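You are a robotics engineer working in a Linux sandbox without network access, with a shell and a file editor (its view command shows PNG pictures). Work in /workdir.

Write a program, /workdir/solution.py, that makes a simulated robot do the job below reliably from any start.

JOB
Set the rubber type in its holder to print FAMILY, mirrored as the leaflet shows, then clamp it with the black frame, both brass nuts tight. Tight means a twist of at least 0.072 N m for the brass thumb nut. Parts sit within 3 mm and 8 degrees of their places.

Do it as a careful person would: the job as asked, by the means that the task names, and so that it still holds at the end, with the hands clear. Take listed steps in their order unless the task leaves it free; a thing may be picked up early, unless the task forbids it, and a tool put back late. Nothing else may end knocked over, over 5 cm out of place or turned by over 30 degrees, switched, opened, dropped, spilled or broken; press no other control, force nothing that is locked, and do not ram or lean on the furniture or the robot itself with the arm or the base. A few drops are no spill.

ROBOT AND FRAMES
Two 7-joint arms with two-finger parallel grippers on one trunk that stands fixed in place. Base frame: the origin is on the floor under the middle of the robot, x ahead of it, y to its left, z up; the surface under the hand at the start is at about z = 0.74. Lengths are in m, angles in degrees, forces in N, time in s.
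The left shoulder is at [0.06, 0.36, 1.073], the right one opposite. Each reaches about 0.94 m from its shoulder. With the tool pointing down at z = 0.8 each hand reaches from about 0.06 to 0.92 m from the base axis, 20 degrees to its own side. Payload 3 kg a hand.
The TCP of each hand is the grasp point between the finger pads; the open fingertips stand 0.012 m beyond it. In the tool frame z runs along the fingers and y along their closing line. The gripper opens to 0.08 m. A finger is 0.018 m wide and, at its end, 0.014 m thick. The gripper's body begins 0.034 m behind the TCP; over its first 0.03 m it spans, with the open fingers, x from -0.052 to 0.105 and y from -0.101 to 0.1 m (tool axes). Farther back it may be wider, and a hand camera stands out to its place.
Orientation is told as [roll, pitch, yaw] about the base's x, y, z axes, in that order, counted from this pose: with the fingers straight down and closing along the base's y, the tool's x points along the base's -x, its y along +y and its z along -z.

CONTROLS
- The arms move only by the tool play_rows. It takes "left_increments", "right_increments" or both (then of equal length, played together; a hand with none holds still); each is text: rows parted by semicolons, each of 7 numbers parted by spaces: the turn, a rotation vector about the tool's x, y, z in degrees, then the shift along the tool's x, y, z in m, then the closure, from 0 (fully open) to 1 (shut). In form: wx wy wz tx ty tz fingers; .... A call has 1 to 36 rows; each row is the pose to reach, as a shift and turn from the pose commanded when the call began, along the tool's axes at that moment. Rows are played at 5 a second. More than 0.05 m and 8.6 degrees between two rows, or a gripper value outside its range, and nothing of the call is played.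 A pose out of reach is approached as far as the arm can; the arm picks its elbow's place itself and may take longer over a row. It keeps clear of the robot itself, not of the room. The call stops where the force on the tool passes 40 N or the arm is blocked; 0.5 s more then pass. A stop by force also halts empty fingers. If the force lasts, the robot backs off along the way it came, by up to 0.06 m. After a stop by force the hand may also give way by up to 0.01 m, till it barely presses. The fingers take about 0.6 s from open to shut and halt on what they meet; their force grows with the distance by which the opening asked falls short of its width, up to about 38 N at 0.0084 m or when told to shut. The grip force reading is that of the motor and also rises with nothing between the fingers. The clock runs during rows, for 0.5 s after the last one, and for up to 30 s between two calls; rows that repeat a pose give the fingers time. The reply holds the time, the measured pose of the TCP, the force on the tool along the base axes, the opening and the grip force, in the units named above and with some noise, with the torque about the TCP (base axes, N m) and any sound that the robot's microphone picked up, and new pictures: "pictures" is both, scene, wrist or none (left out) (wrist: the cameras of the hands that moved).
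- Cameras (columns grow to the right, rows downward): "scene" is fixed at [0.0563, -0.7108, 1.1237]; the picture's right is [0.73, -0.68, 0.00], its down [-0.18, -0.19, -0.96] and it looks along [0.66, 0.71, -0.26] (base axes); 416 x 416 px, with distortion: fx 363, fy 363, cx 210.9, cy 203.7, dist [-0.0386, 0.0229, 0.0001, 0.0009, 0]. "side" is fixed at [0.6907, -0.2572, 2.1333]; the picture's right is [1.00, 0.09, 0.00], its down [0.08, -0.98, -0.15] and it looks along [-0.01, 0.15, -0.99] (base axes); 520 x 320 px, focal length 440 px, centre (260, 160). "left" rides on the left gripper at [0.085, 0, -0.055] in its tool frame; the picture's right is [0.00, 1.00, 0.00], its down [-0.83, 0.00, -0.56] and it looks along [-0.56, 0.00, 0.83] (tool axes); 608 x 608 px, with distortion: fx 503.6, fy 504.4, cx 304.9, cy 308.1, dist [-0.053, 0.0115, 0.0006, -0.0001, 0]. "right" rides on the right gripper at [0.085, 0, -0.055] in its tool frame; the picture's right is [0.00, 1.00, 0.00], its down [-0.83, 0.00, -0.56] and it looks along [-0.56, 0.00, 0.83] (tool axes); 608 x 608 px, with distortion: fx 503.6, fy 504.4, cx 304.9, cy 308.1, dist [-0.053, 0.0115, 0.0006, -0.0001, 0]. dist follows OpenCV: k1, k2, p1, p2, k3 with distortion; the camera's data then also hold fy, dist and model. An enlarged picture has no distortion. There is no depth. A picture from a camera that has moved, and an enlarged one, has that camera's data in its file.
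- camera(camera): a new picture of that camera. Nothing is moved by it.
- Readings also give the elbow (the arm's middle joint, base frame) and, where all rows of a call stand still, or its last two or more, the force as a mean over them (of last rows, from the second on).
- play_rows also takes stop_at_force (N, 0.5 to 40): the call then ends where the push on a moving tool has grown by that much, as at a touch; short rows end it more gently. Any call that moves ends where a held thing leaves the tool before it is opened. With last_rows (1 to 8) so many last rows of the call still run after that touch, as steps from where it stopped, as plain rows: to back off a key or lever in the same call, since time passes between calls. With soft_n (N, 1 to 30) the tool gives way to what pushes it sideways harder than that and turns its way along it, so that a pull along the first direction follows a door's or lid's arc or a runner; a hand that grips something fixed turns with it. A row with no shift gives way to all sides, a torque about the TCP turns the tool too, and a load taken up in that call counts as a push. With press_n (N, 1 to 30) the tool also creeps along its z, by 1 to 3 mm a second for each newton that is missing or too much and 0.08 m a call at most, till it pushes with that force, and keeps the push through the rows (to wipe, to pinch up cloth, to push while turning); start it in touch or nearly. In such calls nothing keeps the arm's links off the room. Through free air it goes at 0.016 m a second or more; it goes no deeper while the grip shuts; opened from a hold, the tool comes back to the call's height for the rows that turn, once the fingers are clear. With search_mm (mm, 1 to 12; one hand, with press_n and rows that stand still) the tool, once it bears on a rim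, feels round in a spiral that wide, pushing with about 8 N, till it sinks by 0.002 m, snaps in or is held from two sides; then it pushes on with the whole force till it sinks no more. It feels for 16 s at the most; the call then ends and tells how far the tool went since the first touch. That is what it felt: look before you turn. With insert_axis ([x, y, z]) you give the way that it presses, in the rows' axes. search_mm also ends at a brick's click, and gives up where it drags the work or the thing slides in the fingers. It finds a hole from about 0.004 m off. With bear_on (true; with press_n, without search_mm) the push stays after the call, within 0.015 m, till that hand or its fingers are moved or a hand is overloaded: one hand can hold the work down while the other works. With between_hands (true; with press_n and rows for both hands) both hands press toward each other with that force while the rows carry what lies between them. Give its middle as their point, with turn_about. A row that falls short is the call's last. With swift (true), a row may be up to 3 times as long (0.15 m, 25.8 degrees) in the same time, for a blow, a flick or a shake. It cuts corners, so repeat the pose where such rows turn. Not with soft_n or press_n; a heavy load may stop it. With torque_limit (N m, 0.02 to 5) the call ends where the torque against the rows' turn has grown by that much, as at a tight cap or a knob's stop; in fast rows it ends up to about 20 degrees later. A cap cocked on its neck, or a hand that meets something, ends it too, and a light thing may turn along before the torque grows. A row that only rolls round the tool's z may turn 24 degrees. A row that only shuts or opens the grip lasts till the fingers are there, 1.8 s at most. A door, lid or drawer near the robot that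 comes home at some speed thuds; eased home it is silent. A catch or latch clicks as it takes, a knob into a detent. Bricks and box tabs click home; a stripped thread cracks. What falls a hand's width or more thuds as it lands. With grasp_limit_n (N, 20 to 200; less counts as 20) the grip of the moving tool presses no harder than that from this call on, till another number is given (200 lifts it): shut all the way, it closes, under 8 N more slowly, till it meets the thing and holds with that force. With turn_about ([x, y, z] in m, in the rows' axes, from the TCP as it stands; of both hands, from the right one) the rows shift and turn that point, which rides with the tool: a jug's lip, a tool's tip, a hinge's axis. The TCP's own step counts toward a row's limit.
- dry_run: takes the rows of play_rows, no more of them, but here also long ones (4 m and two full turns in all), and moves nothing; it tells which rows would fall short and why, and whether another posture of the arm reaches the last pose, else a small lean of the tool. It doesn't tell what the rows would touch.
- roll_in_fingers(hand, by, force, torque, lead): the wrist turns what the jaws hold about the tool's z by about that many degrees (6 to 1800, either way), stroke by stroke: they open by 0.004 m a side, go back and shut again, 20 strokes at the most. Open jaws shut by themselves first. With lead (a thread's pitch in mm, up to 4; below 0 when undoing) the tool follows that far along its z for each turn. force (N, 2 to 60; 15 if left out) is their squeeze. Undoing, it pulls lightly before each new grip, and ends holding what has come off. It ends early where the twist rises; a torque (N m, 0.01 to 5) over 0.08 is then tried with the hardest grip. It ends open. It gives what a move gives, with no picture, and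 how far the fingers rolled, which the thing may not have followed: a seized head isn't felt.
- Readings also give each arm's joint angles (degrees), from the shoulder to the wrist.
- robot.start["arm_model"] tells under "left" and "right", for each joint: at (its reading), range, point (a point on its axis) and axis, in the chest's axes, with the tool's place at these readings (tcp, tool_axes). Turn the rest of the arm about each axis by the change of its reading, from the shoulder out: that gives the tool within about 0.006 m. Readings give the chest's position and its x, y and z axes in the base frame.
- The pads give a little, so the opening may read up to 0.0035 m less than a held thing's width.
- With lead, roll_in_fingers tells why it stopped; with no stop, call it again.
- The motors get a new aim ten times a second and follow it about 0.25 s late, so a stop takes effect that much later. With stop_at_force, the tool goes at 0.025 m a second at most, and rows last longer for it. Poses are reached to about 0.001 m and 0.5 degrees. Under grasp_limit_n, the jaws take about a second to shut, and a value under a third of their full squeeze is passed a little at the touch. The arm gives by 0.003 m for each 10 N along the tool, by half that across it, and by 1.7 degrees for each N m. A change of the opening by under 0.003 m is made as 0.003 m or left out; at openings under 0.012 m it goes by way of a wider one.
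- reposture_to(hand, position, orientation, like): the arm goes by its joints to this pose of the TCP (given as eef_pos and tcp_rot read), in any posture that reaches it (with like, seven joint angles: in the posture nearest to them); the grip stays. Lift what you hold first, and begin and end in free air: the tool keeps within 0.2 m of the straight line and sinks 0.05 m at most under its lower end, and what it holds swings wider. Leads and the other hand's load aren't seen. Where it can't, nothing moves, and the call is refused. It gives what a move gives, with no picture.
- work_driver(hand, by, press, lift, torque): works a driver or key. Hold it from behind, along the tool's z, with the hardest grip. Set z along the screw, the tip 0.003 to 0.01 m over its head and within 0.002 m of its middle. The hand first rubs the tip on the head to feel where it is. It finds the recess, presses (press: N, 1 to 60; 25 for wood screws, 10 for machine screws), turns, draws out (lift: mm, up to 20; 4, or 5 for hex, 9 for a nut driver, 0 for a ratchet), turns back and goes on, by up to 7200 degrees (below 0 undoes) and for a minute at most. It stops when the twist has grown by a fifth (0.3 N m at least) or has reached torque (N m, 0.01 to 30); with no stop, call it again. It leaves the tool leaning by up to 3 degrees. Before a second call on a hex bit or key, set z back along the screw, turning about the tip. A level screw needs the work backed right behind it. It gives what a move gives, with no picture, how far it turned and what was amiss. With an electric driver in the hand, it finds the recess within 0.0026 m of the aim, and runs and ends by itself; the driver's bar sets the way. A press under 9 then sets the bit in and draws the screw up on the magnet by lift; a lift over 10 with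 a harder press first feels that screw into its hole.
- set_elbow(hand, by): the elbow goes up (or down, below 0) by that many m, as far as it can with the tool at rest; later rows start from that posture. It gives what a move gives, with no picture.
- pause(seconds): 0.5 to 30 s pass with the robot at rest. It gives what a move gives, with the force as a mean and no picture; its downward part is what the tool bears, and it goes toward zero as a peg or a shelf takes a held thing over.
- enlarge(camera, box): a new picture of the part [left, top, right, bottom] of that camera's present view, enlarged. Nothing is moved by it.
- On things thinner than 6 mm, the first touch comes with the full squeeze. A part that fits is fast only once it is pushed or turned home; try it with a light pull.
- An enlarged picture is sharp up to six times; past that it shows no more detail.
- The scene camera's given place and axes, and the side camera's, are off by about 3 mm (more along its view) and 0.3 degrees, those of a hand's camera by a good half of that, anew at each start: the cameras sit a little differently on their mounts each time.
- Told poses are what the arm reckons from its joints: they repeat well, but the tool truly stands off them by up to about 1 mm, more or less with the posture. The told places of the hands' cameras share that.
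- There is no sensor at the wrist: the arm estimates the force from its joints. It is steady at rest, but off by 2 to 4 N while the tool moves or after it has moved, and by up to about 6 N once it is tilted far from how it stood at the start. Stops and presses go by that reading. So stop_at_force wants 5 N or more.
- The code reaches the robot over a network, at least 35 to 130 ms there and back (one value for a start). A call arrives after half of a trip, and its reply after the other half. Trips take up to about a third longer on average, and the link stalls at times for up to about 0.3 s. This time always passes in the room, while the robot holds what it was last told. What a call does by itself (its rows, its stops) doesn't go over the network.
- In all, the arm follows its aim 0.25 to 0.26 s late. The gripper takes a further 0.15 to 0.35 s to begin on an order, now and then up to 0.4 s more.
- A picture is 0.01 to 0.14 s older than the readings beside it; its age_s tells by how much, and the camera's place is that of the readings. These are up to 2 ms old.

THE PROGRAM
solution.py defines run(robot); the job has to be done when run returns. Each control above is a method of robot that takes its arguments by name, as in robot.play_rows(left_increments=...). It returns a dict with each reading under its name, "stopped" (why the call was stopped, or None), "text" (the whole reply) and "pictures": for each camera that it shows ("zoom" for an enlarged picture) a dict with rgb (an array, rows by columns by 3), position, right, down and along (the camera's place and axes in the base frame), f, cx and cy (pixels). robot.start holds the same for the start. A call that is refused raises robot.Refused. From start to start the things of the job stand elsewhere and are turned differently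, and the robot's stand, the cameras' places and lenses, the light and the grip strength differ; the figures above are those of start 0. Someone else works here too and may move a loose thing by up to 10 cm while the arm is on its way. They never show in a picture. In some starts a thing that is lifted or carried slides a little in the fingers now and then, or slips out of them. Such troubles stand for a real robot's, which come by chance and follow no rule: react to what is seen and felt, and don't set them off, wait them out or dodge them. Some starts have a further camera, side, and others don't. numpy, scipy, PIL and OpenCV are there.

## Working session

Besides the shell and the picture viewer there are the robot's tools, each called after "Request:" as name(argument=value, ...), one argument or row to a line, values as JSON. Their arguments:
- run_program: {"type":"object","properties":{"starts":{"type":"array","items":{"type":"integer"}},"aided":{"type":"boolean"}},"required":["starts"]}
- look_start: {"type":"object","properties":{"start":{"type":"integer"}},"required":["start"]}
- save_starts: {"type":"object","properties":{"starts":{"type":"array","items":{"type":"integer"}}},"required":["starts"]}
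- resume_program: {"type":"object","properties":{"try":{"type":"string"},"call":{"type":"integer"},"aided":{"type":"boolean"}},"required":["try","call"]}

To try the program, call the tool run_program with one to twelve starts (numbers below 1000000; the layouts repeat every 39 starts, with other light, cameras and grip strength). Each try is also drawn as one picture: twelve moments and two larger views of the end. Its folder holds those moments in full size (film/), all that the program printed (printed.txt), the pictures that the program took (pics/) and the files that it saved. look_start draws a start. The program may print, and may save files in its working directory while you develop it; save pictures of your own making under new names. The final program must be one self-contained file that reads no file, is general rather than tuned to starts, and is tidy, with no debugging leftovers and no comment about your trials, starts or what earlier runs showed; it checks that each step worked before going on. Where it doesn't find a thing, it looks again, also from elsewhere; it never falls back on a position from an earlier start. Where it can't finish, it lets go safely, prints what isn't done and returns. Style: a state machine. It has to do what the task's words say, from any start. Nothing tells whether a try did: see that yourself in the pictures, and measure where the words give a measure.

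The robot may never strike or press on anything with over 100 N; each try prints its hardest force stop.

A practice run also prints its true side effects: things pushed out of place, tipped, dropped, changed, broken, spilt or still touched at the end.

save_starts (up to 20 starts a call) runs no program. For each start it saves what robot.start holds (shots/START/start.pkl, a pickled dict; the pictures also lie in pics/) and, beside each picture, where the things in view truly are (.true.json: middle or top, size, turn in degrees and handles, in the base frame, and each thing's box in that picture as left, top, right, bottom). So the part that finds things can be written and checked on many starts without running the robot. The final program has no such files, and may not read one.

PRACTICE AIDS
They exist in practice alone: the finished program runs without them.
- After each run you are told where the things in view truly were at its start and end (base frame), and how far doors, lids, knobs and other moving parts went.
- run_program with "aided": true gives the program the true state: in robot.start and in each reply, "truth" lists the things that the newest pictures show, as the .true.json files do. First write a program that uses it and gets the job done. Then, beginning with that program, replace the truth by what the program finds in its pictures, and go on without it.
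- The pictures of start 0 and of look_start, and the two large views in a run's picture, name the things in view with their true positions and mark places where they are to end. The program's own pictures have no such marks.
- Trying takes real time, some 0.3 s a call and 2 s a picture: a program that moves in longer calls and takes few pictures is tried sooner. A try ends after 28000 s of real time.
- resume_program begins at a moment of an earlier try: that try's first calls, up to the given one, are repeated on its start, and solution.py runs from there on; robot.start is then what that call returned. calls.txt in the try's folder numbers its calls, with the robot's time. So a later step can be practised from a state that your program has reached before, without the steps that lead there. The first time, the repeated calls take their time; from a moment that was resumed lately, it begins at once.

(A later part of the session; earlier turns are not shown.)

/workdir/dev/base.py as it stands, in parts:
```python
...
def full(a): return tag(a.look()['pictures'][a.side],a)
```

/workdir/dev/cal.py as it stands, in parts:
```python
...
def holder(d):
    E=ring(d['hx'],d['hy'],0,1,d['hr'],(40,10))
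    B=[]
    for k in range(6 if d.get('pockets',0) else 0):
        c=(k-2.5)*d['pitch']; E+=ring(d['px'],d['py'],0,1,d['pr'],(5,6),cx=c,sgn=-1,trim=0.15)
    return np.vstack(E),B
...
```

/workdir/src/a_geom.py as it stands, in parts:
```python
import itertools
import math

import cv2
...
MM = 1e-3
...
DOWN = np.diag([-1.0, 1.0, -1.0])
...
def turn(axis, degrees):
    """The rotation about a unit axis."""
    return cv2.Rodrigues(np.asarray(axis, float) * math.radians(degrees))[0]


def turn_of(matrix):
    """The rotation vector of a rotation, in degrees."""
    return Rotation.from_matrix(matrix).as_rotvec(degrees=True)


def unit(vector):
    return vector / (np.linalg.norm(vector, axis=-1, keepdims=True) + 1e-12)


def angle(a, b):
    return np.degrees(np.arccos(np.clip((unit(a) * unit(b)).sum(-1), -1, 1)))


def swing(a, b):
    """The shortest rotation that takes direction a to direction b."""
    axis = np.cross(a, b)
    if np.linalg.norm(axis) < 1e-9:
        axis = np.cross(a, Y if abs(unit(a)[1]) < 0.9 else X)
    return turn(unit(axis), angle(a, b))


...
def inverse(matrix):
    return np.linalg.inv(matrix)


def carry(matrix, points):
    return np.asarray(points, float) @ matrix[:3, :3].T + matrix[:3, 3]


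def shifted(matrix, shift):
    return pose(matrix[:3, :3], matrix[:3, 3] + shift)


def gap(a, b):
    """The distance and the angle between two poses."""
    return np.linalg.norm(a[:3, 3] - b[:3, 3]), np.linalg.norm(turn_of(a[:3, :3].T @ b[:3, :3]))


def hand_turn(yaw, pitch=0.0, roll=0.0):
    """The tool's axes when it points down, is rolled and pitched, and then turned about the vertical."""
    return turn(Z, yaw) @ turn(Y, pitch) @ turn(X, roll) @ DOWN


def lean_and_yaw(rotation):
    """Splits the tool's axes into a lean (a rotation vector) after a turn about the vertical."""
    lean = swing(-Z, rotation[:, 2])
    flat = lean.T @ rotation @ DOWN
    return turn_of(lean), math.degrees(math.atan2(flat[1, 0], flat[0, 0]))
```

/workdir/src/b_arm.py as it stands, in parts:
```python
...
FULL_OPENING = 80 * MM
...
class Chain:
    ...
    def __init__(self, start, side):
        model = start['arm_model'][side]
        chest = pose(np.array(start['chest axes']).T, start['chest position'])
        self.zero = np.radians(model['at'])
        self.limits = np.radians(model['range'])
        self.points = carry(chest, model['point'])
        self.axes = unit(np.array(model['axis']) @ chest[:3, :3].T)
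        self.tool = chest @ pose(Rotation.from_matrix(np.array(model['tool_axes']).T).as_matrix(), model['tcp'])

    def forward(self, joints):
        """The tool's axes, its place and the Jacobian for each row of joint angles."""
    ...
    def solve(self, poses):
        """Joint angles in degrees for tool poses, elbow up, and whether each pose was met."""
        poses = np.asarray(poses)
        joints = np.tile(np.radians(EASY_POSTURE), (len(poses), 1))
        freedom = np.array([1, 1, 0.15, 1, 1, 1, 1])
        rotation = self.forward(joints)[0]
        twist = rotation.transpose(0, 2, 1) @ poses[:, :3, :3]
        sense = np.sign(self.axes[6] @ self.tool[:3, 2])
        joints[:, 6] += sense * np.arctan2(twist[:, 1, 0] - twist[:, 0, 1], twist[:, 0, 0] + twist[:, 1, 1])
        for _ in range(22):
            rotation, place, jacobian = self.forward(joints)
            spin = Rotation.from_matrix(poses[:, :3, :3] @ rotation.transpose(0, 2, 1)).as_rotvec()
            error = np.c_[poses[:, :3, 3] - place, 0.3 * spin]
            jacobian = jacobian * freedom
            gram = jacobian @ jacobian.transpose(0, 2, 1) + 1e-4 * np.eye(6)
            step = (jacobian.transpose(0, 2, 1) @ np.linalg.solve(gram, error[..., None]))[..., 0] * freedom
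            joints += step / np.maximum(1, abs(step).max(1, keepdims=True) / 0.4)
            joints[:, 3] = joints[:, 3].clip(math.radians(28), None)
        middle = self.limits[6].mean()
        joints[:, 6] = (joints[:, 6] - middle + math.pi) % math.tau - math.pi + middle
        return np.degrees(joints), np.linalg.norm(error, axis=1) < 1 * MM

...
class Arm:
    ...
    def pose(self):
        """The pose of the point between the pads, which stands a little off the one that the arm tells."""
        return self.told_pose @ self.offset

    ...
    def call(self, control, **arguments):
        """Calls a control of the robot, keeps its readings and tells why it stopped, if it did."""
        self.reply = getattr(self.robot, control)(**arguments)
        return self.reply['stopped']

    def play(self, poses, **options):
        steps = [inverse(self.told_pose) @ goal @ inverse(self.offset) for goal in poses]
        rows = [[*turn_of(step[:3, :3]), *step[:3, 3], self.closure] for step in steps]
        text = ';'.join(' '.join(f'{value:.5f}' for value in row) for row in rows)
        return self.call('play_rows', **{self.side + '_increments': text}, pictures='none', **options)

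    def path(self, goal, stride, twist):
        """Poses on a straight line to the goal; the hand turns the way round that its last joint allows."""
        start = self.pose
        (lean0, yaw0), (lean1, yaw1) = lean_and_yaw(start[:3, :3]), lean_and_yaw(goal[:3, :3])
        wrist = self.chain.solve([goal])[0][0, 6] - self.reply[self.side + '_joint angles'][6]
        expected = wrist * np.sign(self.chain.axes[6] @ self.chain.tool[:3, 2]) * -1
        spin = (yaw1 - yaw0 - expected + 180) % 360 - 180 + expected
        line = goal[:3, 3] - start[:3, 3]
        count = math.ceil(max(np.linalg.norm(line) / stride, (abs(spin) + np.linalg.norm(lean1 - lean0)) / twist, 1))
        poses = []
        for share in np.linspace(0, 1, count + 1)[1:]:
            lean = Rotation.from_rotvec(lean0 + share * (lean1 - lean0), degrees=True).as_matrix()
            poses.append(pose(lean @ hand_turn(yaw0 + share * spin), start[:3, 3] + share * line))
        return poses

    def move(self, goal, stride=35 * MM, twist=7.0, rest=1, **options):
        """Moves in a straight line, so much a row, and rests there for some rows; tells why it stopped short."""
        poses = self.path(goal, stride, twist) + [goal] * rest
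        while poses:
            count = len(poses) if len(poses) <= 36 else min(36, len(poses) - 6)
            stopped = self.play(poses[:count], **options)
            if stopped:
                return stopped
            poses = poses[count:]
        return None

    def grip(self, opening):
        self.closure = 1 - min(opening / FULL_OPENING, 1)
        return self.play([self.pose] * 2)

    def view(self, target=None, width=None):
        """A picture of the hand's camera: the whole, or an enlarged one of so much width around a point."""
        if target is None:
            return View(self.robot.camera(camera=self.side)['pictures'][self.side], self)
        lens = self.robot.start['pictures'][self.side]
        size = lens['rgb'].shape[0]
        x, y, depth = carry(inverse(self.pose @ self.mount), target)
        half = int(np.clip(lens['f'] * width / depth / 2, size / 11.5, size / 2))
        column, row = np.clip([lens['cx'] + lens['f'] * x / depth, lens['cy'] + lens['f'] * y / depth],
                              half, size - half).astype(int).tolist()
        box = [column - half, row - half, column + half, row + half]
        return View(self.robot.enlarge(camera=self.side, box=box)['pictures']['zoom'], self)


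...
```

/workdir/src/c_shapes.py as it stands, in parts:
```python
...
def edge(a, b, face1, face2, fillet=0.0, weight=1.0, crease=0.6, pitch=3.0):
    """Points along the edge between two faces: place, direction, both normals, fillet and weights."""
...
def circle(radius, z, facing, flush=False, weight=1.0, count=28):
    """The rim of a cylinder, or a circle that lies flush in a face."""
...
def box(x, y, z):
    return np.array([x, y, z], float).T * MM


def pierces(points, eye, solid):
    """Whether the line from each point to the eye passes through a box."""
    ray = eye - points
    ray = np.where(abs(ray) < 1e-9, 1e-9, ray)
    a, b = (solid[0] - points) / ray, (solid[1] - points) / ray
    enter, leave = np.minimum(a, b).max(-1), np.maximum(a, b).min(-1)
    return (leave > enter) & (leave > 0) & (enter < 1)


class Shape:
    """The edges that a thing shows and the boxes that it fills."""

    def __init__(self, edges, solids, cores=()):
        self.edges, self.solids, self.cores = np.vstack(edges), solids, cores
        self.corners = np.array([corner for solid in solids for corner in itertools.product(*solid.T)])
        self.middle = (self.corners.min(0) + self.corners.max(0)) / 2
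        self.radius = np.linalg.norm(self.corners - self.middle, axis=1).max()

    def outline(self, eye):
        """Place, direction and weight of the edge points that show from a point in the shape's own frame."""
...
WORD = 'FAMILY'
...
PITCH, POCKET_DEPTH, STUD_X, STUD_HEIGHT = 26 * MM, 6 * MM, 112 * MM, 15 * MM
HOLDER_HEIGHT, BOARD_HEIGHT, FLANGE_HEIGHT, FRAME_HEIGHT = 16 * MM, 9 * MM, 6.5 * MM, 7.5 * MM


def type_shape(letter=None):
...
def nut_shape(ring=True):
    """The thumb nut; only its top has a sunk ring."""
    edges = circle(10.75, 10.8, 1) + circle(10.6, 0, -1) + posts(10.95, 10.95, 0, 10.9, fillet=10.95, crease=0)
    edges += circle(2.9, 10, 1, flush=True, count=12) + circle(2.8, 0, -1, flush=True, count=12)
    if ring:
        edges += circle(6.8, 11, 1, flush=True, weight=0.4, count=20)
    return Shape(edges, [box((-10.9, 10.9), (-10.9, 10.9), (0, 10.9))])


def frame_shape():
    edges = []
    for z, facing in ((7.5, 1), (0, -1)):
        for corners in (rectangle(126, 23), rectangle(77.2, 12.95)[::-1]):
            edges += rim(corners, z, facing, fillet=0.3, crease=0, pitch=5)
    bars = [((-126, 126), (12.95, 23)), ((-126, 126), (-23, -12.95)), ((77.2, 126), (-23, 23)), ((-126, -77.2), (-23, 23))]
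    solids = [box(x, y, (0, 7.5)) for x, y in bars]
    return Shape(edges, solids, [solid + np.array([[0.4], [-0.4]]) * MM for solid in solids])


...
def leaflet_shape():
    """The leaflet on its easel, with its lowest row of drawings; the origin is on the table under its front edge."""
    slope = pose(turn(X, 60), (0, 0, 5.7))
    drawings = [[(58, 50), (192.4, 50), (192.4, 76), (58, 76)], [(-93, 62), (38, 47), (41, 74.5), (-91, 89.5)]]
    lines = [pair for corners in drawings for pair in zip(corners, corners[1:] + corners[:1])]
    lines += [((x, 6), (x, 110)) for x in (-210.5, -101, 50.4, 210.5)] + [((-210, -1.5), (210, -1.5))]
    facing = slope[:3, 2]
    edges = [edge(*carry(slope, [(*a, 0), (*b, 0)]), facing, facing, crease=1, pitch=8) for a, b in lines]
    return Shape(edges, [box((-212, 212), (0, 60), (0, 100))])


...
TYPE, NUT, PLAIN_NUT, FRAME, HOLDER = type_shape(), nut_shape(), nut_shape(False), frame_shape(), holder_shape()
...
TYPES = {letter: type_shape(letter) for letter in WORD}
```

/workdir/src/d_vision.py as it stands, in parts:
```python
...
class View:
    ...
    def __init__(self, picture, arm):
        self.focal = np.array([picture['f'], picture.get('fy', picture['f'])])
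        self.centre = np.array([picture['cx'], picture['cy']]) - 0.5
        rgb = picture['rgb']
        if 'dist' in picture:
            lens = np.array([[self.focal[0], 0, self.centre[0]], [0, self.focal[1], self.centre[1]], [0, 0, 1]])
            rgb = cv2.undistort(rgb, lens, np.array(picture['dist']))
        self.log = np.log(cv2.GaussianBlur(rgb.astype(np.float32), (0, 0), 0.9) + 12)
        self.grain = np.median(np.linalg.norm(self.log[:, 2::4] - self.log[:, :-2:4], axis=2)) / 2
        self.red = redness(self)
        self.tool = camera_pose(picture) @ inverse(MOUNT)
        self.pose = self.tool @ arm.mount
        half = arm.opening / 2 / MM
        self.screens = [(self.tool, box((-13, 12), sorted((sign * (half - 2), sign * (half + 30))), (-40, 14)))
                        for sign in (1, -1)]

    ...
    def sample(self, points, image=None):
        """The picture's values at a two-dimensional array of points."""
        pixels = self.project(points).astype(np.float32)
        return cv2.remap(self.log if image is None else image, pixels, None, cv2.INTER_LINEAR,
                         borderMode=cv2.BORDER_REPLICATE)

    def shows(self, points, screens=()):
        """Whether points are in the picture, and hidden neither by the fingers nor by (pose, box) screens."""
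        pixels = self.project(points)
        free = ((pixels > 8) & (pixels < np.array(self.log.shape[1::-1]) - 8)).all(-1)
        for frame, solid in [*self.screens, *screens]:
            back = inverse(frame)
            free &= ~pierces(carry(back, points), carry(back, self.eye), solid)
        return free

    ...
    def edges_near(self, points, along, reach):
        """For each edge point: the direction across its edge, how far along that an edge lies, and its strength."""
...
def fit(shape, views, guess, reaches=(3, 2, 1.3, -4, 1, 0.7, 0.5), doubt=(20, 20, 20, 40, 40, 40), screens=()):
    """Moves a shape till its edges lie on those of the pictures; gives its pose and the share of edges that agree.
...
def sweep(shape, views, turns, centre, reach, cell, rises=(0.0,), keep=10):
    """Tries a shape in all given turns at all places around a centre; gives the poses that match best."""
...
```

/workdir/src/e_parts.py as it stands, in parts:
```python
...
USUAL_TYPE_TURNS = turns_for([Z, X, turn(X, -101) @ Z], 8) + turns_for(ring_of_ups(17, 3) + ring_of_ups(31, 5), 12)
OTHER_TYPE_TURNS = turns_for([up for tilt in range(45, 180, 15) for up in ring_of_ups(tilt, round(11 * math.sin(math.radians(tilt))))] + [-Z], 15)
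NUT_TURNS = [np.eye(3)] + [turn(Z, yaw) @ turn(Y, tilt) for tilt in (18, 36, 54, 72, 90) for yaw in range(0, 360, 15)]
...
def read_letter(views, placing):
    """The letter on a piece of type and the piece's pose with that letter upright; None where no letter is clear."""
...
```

```bash
cd /workdir; python - <<'E'
s=open('src/a_geom.py').read()
s=s.replace('''    """The tool's axes when it points down, is rolled and pitched, and then turned about the vertical."""
    return turn(Z, yaw) @ turn(Y, pitch) @ turn(X, roll) @ DOWN''','''    """The tool's axes when it points down, is pitched about its closing line, rolled, and turned about the vertical."""
    return turn(Z, yaw) @ turn(X, roll) @ turn(Y, pitch) @ DOWN''')
s=s.replace('''def hand_turn(''','''def turned_about(matrix, rotation, point):
    """A pose after a rotation about one of its own points."""
    axes = rotation @ matrix[:3, :3]
    return pose(axes, carry(matrix, point) - axes @ point)


def hand_turn(''')
s=s.replace("import itertools\nimport math\n","import enum\nimport itertools\nimport math\nfrom collections import namedtuple\n")
open('src/a_geom.py','w').write(s)

s=open('src/b_arm.py').read()
a=s.index("    def play(self"); b=s.index("    def view(self")
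s=s[:a]+'''    def play(self, poses, **options):
        """Plays poses as rows; tells why it stopped short, if it did."""
        while poses:
            count = len(poses) if len(poses) <= 36 else min(36, len(poses) - 6)
            steps = [inverse(self.told_pose) @ goal @ inverse(self.offset) for goal in poses[:count]]
            rows = [[*turn_of(step[:3, :3]), *step[:3, 3], self.closure] for step in steps]
            text = ';'.join(' '.join(f'{value:.5f}' for value in row) for row in rows)
            stopped = self.call('play_rows', **{self.side + '_increments': text}, pictures='none', **options)
            if stopped:
                return stopped
            poses = poses[count:]
        return None

    def path(self, corners, stride=35 * MM, twist=7.0):
        """For each leg from corner to corner, poses on a straight line; the hand turns the way its last joint allows."""
        wrists = self.chain.solve(corners)[0][:, 6] * -self.chain.sense
        legs = []
        for start, goal, wrist in zip(corners, corners[1:], np.diff(wrists)):
            (lean0, yaw0), (lean1, yaw1) = lean_and_yaw(start[:3, :3]), lean_and_yaw(goal[:3, :3])
            spin = (yaw1 - yaw0 - wrist + 180) % 360 - 180 + wrist
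            line = goal[:3, 3] - start[:3, 3]
            count = math.ceil(max(np.linalg.norm(line) / stride, (abs(spin) + np.linalg.norm(lean1 - lean0)) / twist))
            legs.append([pose(Rotation.from_rotvec(lean0 + share * (lean1 - lean0), degrees=True).as_matrix()
                              @ hand_turn(yaw0 + share * spin), start[:3, 3] + share * line)
                         for share in np.linspace(0, 1, count + 1)[1:]])
        return legs

    def move(self, goal, stride=35 * MM, **options):
        """Moves in a straight line, so much a row; tells why it stopped short, if it did."""
        return self.play(self.path([self.pose, goal], stride)[0] + [goal], **options)

    def grip(self, opening):
        self.closure = 1 - min(opening / FULL_OPENING, 1)
        return self.play([self.pose] * 2)

'''+s[b:]
s=s.replace("        sense = np.sign(self.axes[6] @ self.tool[:3, 2])\n        joints[:, 6] += sense *","        joints[:, 6] += self.sense *")
s=s.replace("model['tcp'])\n","model['tcp'])\n        self.sense = np.sign(self.axes[6] @ self.tool[:3, 2])\n")
open('src/b_arm.py','w').write(s)

s=open('src/c_shapes.py').read()
s=s.replace('''    def __init__(self, edges, solids, cores=()):
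        self.edges, self.solids, self.cores = np.vstack(edges), solids, cores
        self.corners = np.array([corner for solid in solids for corner in itertools.product(*solid.T)])
''','''    def __init__(self, edges, solids, cores=(), corners=None):
        self.edges, self.solids, self.cores = np.vstack(edges), np.array(solids), cores
        self.corners = corners_of(solids) if corners is None else corners
''')
s=s.replace('''def pierces(''','''def corners_of(solids):
    return np.array([corner for solid in solids for corner in itertools.product(*solid.T)])


def pierces(''')
s=s.replace('''    return Shape(edges, [box((-10.9, 10.9), (-10.9, 10.9), (0, 10.9))])''','''    rims = np.vstack(circle(10.9, 0, -1) + circle(10.9, 10.9, 1))[:, :3]
    return Shape(edges, [box((-10.9, 10.9), (-10.9, 10.9), (0, 10.9))], corners=rims)''')
s=s.replace('''    bars = [((-126''','''    for x in (-112, 112):
        edges += [hole + np.r_[x * MM, np.zeros(14)] for hole in circle(3.05, 7.5, 1, flush=True, count=12)]
    bars = [((-126''')
s=s.replace("    slope = pose(turn(X, 60), (0, 0, 5.7))\n","")
s=s.replace('''    facing = slope[:3, 2]
    edges = [edge(*carry(slope, [(*a, 0), (*b, 0)]), facing, facing, crease=1, pitch=8) for a, b in lines]''','''    facing = SLOPE[:3, 2]
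    edges = [edge(*carry(SLOPE, np.c_[line, (0, 0)] * MM) / MM, facing, facing, crease=1, pitch=8) for line in lines]''')
s=s.replace("16 * MM, 9 * MM, 6.5 * MM, 7.5 * MM\n","16 * MM, 9 * MM, 6.5 * MM, 7.5 * MM\nSLOPE = pose(turn(X, 60), (0, 0, 5.7 * MM))\n")
s+='''RING = Shape(circle(6.8, 10.9, 1, flush=True, count=40), NUT.solids)
GROUND = np.array([box((-2000, 2000), (-2000, 2000), (-125, -25)), box((-310, 310), (-100, 150), (-25, -16))])
EASEL = np.array([box((-215, 215), (-10, 305), (-150, 3))])


def hand_solids(opening):
    """The boxes that a hand fills, in its tool frame: the fingers with their way inward, then the rest with a margin."""
    half = opening / 2 / MM
    fingers = [box((-width, width), sorted((side * (half - 4), side * (half + thick))), z) for side in (1, -1)
               for width, thick, z in ((9, 14.5, (0, 12)), (9.5, 19, (-14, 0)), (11, 27, (-34, -14)))]
    rest = [box((-23, 23), (-103, 103), (-52, -32)), box((-34, 34), (-103, 103), (-107, -52)),
            box((-54, -28), (-19, 19), (-80, -41)), box((72, 112), (-14, 14), (-84, -46)),
            box((30, 100), (-14, 14), (-104, -72)), box((-47, 47), (-47, 47), (-260, -105)),
            box((-35, 35), (0, 93), (-153, -105))]
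    return np.array(fingers + rest)


def clearance(poses, solids, obstacles):
    """For each pose, at least how far the boxes that ride on it keep from (pose, boxes) obstacles; below 0 if not clear."""
    middle, half = solids.mean(-2), (solids[..., 1, :] - solids[..., 0, :]) / 2
    least = np.full(len(poses), 1.0)
    for frame, boxes in obstacles:
        local = inverse(frame) @ poses
        axes, size = local[:, :3, :3], (boxes[:, 1] - boxes[:, 0]) / 2
        line = (middle @ axes.transpose(0, 2, 1) + local[:, None, :3, 3])[:, :, None] - boxes.mean(1)
        theirs = abs(line) - size - (half @ abs(axes).transpose(0, 2, 1))[:, :, None]
        ours = abs(line @ axes[:, None]) - half[..., None, :] - (size @ abs(axes))[:, None]
        apart = [np.linalg.norm(gaps.clip(0), axis=-1) + gaps.max(-1).clip(None, 0) for gaps in (theirs, ours)]
        least = np.minimum(least, np.maximum(*apart).min((1, 2)))
    return least
'''
open('src/c_shapes.py','w').write(s)

s=open('src/d_vision.py').read()
s=s.replace("box((-13, 12), sorted((sign * (half - 2), sign * (half + 30))), (-40, 14)))","box((-12, 10.2), sorted((sign * (half - 0.7), sign * (half + 30))), (-40, 13)))")
s=s.replace('''        for frame, solid in [*self.screens, *screens]:
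            back = inverse(frame)
            free &= ~pierces(carry(back, points), carry(back, self.eye), solid)
''','''        for frame, solids in [*self.screens, *screens]:
            local, eye = carry(inverse(frame), points), carry(inverse(frame), self.eye)
            for solid in solids:
                free &= ~pierces(local, eye, solid)
''')
s=s.replace('''[(self.tool, box((-12, 10.2), sorted((sign * (half - 0.7), sign * (half + 30))), (-40, 13)))
                        for sign in (1, -1)]''','''[(self.tool, [box((-12, 10.2), sorted((side * (half - 0.7), side * (half + 30))), (-40, 13))
                                     for side in (1, -1)])]''')
s=s.replace('''Whether points are in the picture, and hidden neither by the fingers nor by (pose, box) screens.''','''Whether points are in the picture, and hidden neither by the fingers nor by (pose, boxes) screens.''')
s+='''

def best_fit(shape, views, guesses, **options):
    return max((fit(shape, views, guess, **options) for guess in guesses), key=lambda found: found[1])


def grown(solids, margin):
    return solids + np.array([[-margin], [margin]])


class Clutter:
    """Where on a level plane some pictures show edges that run in several directions, as those of small things do."""

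    def __init__(self, views, grid, screens):
        self.views, self.grid = views, grid
        self.free = [view.shows(grid, screens) for view in views]
        self.edges = []
        for view in views:
            red, green, blue = view.sample(grid).transpose(2, 0, 1)
            colour = np.dstack([0.6 * green, 1.5 * (red - green), 1.5 * (green - blue)])
            dx, dy = (cv2.Sobel(colour, cv2.CV_32F, *order) / 8 for order in ((0, 1), (1, 0)))
            xx, yy, xy = ((a * b).sum(2) for a, b in ((dx, dx), (dy, dy), (dx, dy)))
            weight = np.clip((np.sqrt(xx + yy) - 0.008) / 0.05, 0, 1)
            self.edges.append(np.dstack([xx + yy, xx - yy, 2 * xy]) * (weight / (xx + yy + 1e-9))[..., None])

    def hide(self, screens):
        self.free = [free & view.shows(self.grid, screens) for view, free in zip(self.views, self.free)]

    def scores(self):
        """How much each point of the grid looks like a small thing, and in how many pictures it is seen."""
        total = seen = 0
        for edges, free in zip(self.edges, self.free):
            free = cv2.erode(free.astype(np.float32), np.ones((3, 3)))
            mean = cv2.GaussianBlur(np.dstack([edges * free[..., None], free]), (0, 0), 6)
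            total, seen = total + mean[..., 0] - np.hypot(mean[..., 1], mean[..., 2]), seen + mean[..., 3]
        return total / (seen + 0.3), seen
'''
open('src/d_vision.py','w').write(s)

s=open('src/e_parts.py').read()
s+='''

def ring_strength(views, placing):
    """How clearly the top of a nut in this pose shows the sunk ring; None if no picture shows that face."""
    strengths = []
    for view in views:
        if unit(view.eye - placing[:3, 3]) @ placing[:3, 2] > 0.3:
            seen, _ = fit(PLAIN_NUT, [view], placing, (0.7, 0.5), (1, 1, 1, 0.2, 0.2, 0.2))
            points, along, _ = view.outline(RING, seen)
            strengths.extend(view.edges_near(points, along, 0.5 * MM)[2][view.shows(points)])
    return np.mean(strengths) if strengths else None
'''
open('src/e_parts.py','w').write(s)
E
cat > src/f_things.py <<'E'


# ---------------------------------------------------------------- the parts

PITCHES = (-27, -18, -9, 0, 12, 24, 35, 46)


class Part:
    """A loose thing of the job. A hold is its pose in the frame of the tool that grips it."""

    FACES = np.array([X, -X, Y, -Y, Z, -Z])
    SETTLES = 22

    def __init__(self, placing):
        self.pose = placing
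        self.home = None
        self.failed_grasps = []

    @property
    def centre(self):
        return carry(self.pose, self.shape.middle)

    def level(self, heights):
        """Takes the noise out of the pose of a part that rests on one of its faces, at one of these heights."""
        ups = self.UPS @ self.pose[:3, :3].T
        up = ups[ups[:, 2].argmax()]
        if angle(up, Z) < self.LEVEL:
            self.pose = turned_about(self.pose, swing(up, Z), self.shape.middle)
            rise = min(heights - carry(self.pose, self.shape.corners)[:, 2].min(), key=abs)
            self.pose = shifted(self.pose, Z * rise * (abs(rise) < 3 * MM))

    def squared(self, hold):
        """The hold once the pads have turned the nearest face onto themselves, and by how many degrees they do."""
        faces = self.FACES @ hold[:3, :3].T
        face = faces[faces[:, 1].argmax()]
        hold = turned_about(hold, swing(face, Y), self.shape.middle)
        return shifted(hold, -Y * carry(hold, self.shape.middle)[1]), angle(face, Y)

    def best_rest(self, hold):
        """How to put the part down from a hold so that it ends most nearly upright: a cost and the hand's pitch."""
        ups = self.UPS @ hold[:3, :3].T
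        pitch = np.arctan2(ups[:, 0], -ups[:, 2]).clip(*np.radians([PITCHES[0], PITCHES[-1]]))
        tilt = angle(ups, np.c_[np.sin(pitch), 0 * pitch, -np.cos(pitch)]) / self.SETTLES
        cost = 6 * np.round(angle(self.UPS, Z) / 90) + 2 * tilt ** 2 + 20 * (tilt > 1)
        return cost.min(), math.degrees(pitch[cost.argmin()])

    def grasps(self):
        """Tool poses to grip it at, square to its faces and all round, with the opening that each needs."""
        lines = {(yaw, 0) for yaw in range(0, 360, 10)}
        for x, y, z in self.FACES @ self.pose[:3, :3].T:
            if abs(z) < 0.7:
                lines |= {(round(math.degrees(math.atan2(-x, y))) % 360, round(share * math.degrees(math.asin(z))))
                          for share in (1, 0.5, 0)}
        for yaw, roll in lines:
            up = hand_turn(yaw, 0, roll).T @ self.pose[:3, 2]
            square = round(np.clip(math.degrees(math.atan2(-up[0], -up[2])), PITCHES[0], PITCHES[-1]))
            for pitch in {*PITCHES, square}:
                axes = hand_turn(yaw, pitch, roll)
                local = self.pose[:3, :3].T @ axes
                point = self.grip_point(local)
                width = 2 * abs((self.shape.corners - point) @ local[:, 1]).max()
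                yield pose(axes, carry(self.pose, point)), width + (4 if width > 31 * MM else 9) * MM

    def seats(self, homes):
        """For each free home, all the poses in the holder's frame in which the part fills it."""
        return [(home, home.pose @ pose(turn(Z, yaw))) for home in homes if home.name == self.name for yaw in self.yaws]


class Type(Part):
    UPS = np.array([Z, X, -X, turn(X, 101) @ Z, turn(X, -101) @ Z, -Z])
    LEVEL = 5

    def __init__(self, placing, letter):
        super().__init__(placing)
        self.name = letter

    @property
    def shape(self):
        return TYPES.get(self.name, TYPE)

    @property
    def yaws(self):
        return (0, 180) if self.name == 'I' else (0,)

    def grip_point(self, axes):
        """A point high enough for the pads to keep off the flange."""
        return Z * max(8.7 + 12 * abs(axes[2, 2]) + 9 * abs(axes[2, 0]), 18) * MM * (1 - 0.2 * axes[2, 1] ** 2)

    def suits(self, hold):
        x, _, z = inverse(hold)[:3, 3]
        return abs(hold[1, 1]) > 0.99 and angle(hold[:3, 2], -Z) < 13 and abs(x) < 5 * MM and 17 * MM < z < 32 * MM


class Nut(Part):
    RIM = [turn(Z, yaw) @ X for yaw in range(0, 360, 15)]
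    FACES = UPS = np.array([Z, -Z, *RIM])
    LEVEL = 7
    name, shape, yaws = 'nut', NUT, range(0, 360, 30)

    def grip_point(self, axes):
        return NUT.middle - 8 * MM * axes[:, 2]

    def squared(self, hold):
        """A nut has no flats: its own y is first set as near the closing line as can be."""
        return super().squared(hold @ pose(turn(Z, math.degrees(math.atan2(-hold[1, 0], hold[1, 1])))))

    def suits(self, hold):
        return angle(hold[:3, 2], -Z) < 5 and abs(hold[0, 3]) < 2.5 * MM and 11 * MM < hold[2, 3] < 20 * MM


class Frame(Part):
    UPS = np.array([Z])
    LEVEL = 2
    name, shape, yaws = 'frame', FRAME, (0, 180)

    def grasps(self):
        """Across its width, where the camera sees a hole, or by an end, with one finger in the window."""
        for yaw, pitch in itertools.product((0, 90, 180, 270), (-20, -10, 0, 10, 20)):
            axes = hand_turn(yaw, pitch)
            height = (1.3 + 12 * math.cos(math.radians(pitch)) + 9 * abs(math.sin(math.radians(pitch)))) * MM
            aside = (height - 3 * MM) * axes[:, 2] / axes[2, 2] * (1, 1, 0)
            for along in (-101.6, 101.6) if yaw % 180 else (40 * np.sign(axes[0, 0]), 0):
                yield self.pose @ pose(axes, along * MM * X + height * Z + aside), 60 * MM

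    def squared(self, hold):
        return hold, 0.0

    def suits(self, hold):
        return abs(hold[1, 1]) > 0.99 and angle(hold[:3, 2], -Z) < 6 and -60 * MM < hold[0, 3] < -28 * MM


Home = namedtuple('Home', 'name pose')
HOMES = [Home(letter, pose(place=((2.5 - index) * PITCH, 0, -POCKET_DEPTH))) for index, letter in enumerate(WORD)]
HOMES += [Home('frame', pose(place=(0, 0, FLANGE_HEIGHT - POCKET_DEPTH)))]
HOMES += [Home('nut', pose(place=(x, 0, FLANGE_HEIGHT - POCKET_DEPTH + FRAME_HEIGHT))) for x in (STUD_X, -STUD_X)]


def identify(views, spot, reach, screens):
    """The nut or piece of type that close pictures show near a spot; None if they show neither."""
    rises = np.arange(-12, 12.1, 3) * MM
    guesses = sweep(PLAIN_NUT, views, NUT_TURNS, spot - 6 * MM * Z, reach, 1.2 * MM, rises, 5)
    nut, as_nut = best_fit(PLAIN_NUT, views, guesses, doubt=(20, 20, 20, 40, 40, 1), screens=screens)
    block, as_block = None, 0.0
    for turns in (USUAL_TYPE_TURNS, OTHER_TYPE_TURNS):
        if as_nut < 0.8 and as_block < 0.72:
            guesses = sweep(TYPE, views, turns, spot, reach, 1.2 * MM, rises, 8)
            block, as_block = best_fit(TYPE, views, guesses + [block] * (block is not None), screens=screens)
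    if max(as_nut, as_block) < 0.62:
        return None
    if as_block > as_nut:
        letter, block = read_letter(views, block)
        return Type(fit(TYPES.get(letter, TYPE), views, block, (1.3, 1, 0.7, 0.5), screens=screens)[0], letter)
    over = turned_about(nut, turn(nut[:3, 0], 180), NUT.middle)
    top, bottom = ring_strength(views, nut), ring_strength(views, over)
    evidence = (0 if top is None else top - 0.45) - (0 if bottom is None else bottom - 0.45)
    return Nut(nut if evidence >= 0 else over)


# ---------------------------------------------------------------- the bench and plans on it

Grasp = namedtuple('Grasp', 'cost arm pose opening')
HOVER = 45 * MM


class Bench:
    """What is known of the table and the things on it. The board's pose is that of the holder as first seen."""

    def __init__(self):
        self.board = self.holder = self.leaflet = None
        self.parts = []

    @property
    def table(self):
        return self.board[2, 3] - HOLDER_HEIGHT - BOARD_HEIGHT

    def add(self, part):
        part.level(self.table + np.array([0, BOARD_HEIGHT]))
        self.parts.append(part)

    def missing(self):
        """The kinds of part of which too few are known."""
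        return [kind for kind, count in ((Type, len(WORD)), (Frame, 1), (Nut, 2))
                if sum(isinstance(part, kind) for part in self.parts) < count]

    def free_homes(self):
        return [home for home in HOMES if not any(part.home is home for part in self.parts)]

    def part_solids(self, but=None, margin=0.0):
        return [(part.pose, grown(part.shape.solids, margin)) for part in self.parts if part is not but]

    def obstacles(self, but=None):
        """All that stands on the table and the board."""
        easel = [] if self.leaflet is None else [(self.leaflet @ SLOPE, EASEL)]
        return [(self.holder, HOLDER.solids)] + easel + self.part_solids(but)

    def route(self, arm, goal, part=None, hold=None):
        """Poses that lead a hand, and the part that it holds, to a goal: up, over all low things, and down."""
        if self.board is None:
            return arm.path([arm.pose, goal])[0]
        bodies = [(np.eye(4), hand_solids(arm.opening))] + [(hold, part.shape.solids)] * (part is not None)
        corners = np.vstack([carry(frame, corners_of(solids)) for frame, solids in bodies])
        routes = []
        for back, rise in itertools.product((0.25, 0.13, 0.06, -0.03), (0.06, 0.09, 0.14)):
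            ends = [shifted(end, [min(0, self.board[0, 3] + back - end[0, 3]), 0,
                                  max(0, self.table + rise - carry(end, corners)[:, 2].min())]) for end in (arm.pose, goal)]
            up, over, down = arm.path([arm.pose, *ends, goal])
            poses = np.array([*ends, *over])
            room = min(min(clearance(poses @ frame, solids, self.obstacles(part)).min() for frame, solids in bodies),
                       min(carry(step, corners)[:, 2].min() for step in poses) - self.table - 0.045)
            routes.append((min(room, 8 * MM) - 4 * MM * (arm.chain.ease(poses[::2]).min() < 0), up + over + down))
            if routes[-1][0] == 8 * MM:
                break
        return max(routes, key=lambda route: route[0])[1]

    def best_seat(self, arm, part, hold):
        """The free home that an arm fills most easily from a hold, and the part's pose there; None if it can't."""
        seats = part.seats(self.free_homes()) if part.suits(hold) else []
        if not seats:
            return None
        tools = self.holder @ np.array([seat for _, seat in seats]) @ inverse(hold)
        ease = np.minimum(arm.chain.ease(tools), arm.chain.ease([shifted(tool, HOVER * Z) for tool in tools]))
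        wrist = arm.chain.solve(tools)[0][:, 6]
        return seats[(ease - abs(wrist) / 10).argmax()] if ease.max() > 8 else None

    def best_grasp(self, part, arms):
        """The grasp that is clear of all else, within reach, and leaves least to do before the part is home."""
        options, direct = [], {}
        for tool, opening in part.grasps():
            hold, skew = part.squared(inverse(tool) @ part.pose)
            cost = (skew / 10) ** 2 + (angle(tool[:3, 2], -Z) / 45) ** 2
            cost += sum(8 * (gap(tool, failed)[1] < 20) for failed in part.failed_grasps)
            detour = 5 + part.best_rest(hold)[0]
            for arm in arms:
                key = arm.side, *np.round(hold[:3, :3].ravel() * 4)
                if part.suits(hold) and key not in direct:
                    direct[key] = self.best_seat(arm, part, hold) is not None
                ahead = 0 if part.suits(hold) and direct[key] and skew < 8 else detour
                options.append(Grasp(cost + ahead + 0.3 * (arm is not arms[0]), arm, tool, opening))
        options.sort(key=lambda grasp: grasp.cost)
        best = None
        while options and (best is None or options[0].cost < best.cost):
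            batch, options = options[:150], options[150:]
            for arm in arms:
                for grasp in self.workable(part, [grasp for grasp in batch if grasp.arm is arm]):
                    best = grasp if best is None or grasp.cost < best.cost else best
        return best

    def workable(self, part, grasps):
        """Those of one arm's grasps that can be made, lifted clear of the ground, at a cost for what is tight."""
        if not grasps:
            return []
        tools = np.array([grasp.pose for grasp in grasps])
        solids = np.array([hand_solids(grasp.opening) for grasp in grasps])
        lift = np.zeros(len(grasps))
        for _ in range(8):
            low = clearance(tools, solids, [(self.board, GROUND)]) < 1.2 * MM
            tools[low, 2, 3] += MM
            lift += low
        way = [tools @ pose(place=-share * HOVER * Z) for share in (0, 0.3, 0.6, 1)]
        room = np.min([clearance(poses, solids, self.obstacles(part)) for poses in way], 0)
        room[low | (clearance(way[1], solids, [(self.board, GROUND)]) < 1.2 * MM)] = -1
        free = np.flatnonzero(room > 1 * MM)
        if not len(free):
            return []
        chain = grasps[0].arm.chain
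        ease = np.minimum(chain.ease(tools[free]), chain.ease(way[-1][free]))
        costs = 4 * (1 - room[free] / 7 / MM).clip(0) ** 2 + 4 * (1 - ease / 20).clip(0) ** 2
        costs += (lift[free] / part.DEPTH) ** 2
        return [grasps[index]._replace(cost=grasps[index].cost + cost, pose=tools[index])
                for index, cost, easy in zip(free, costs, ease > 4) if easy]

    def best_set_down(self, arm, part, hold):
        """The tool pose at which to let go of a part on the free table in front of the board."""
        pitch = part.best_rest(hold)[1]
        solids = hand_solids(min(arm.opening + 12 * MM, FULL_OPENING))
        corners = np.vstack([carry(hold, part.shape.corners), corners_of(grown(solids, 0.7 * MM))])
        tools, costs = [], []
        for yaw in range(0, 360, 15):
            axes = hand_turn(yaw, pitch)
            height = self.table - (corners @ axes[2]).min()
            askew = min(angle(axes @ hold[:3, 1], self.holder[:3, :3] @ turn(Z, way) @ Y) for way in part.yaws)
            for back, aside in itertools.product((0.175, 0.24), (0, 0.07, -0.07, 0.14, -0.14)):
                place = np.array([self.board[0, 3] - back, self.board[1, 3] / 2 + aside, 0]) - axes @ carry(hold, part.shape.middle)
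                tools.append(pose(axes, [*place[:2], height]))
                costs.append((askew / part.ASKEW) ** 2 + 5 * (back + abs(aside)))
        tools = np.array(tools)
        others = self.obstacles(part) + [(self.board, GROUND[1:])]
        room = np.minimum(clearance(tools, solids, others), clearance(tools @ hold, part.shape.solids, others) - 25 * MM)
        ease = arm.chain.ease(tools)
        costs = costs + 4 * (1 - room / 20 / MM).clip(0) ** 2 + 4 * (1 - ease / 25).clip(0) ** 2
        return tools[(costs + 100 * (room < 3 * MM) + 100 * (ease < 5)).argmin()]
E
python - <<'E'
s=open('/workdir/src/f_things.py').read()
s=s.replace("    LEVEL = 5\n","    LEVEL, DEPTH, ASKEW = 5, 7, 90\n").replace("    LEVEL = 7\n","    LEVEL, DEPTH, ASKEW = 7, 2, 90\n").replace("    LEVEL = 2\n","    LEVEL, DEPTH, ASKEW = 2, 2, 25\n")
open('/workdir/src/f_things.py','w').write(s)
E
```

```text
(no output)
```

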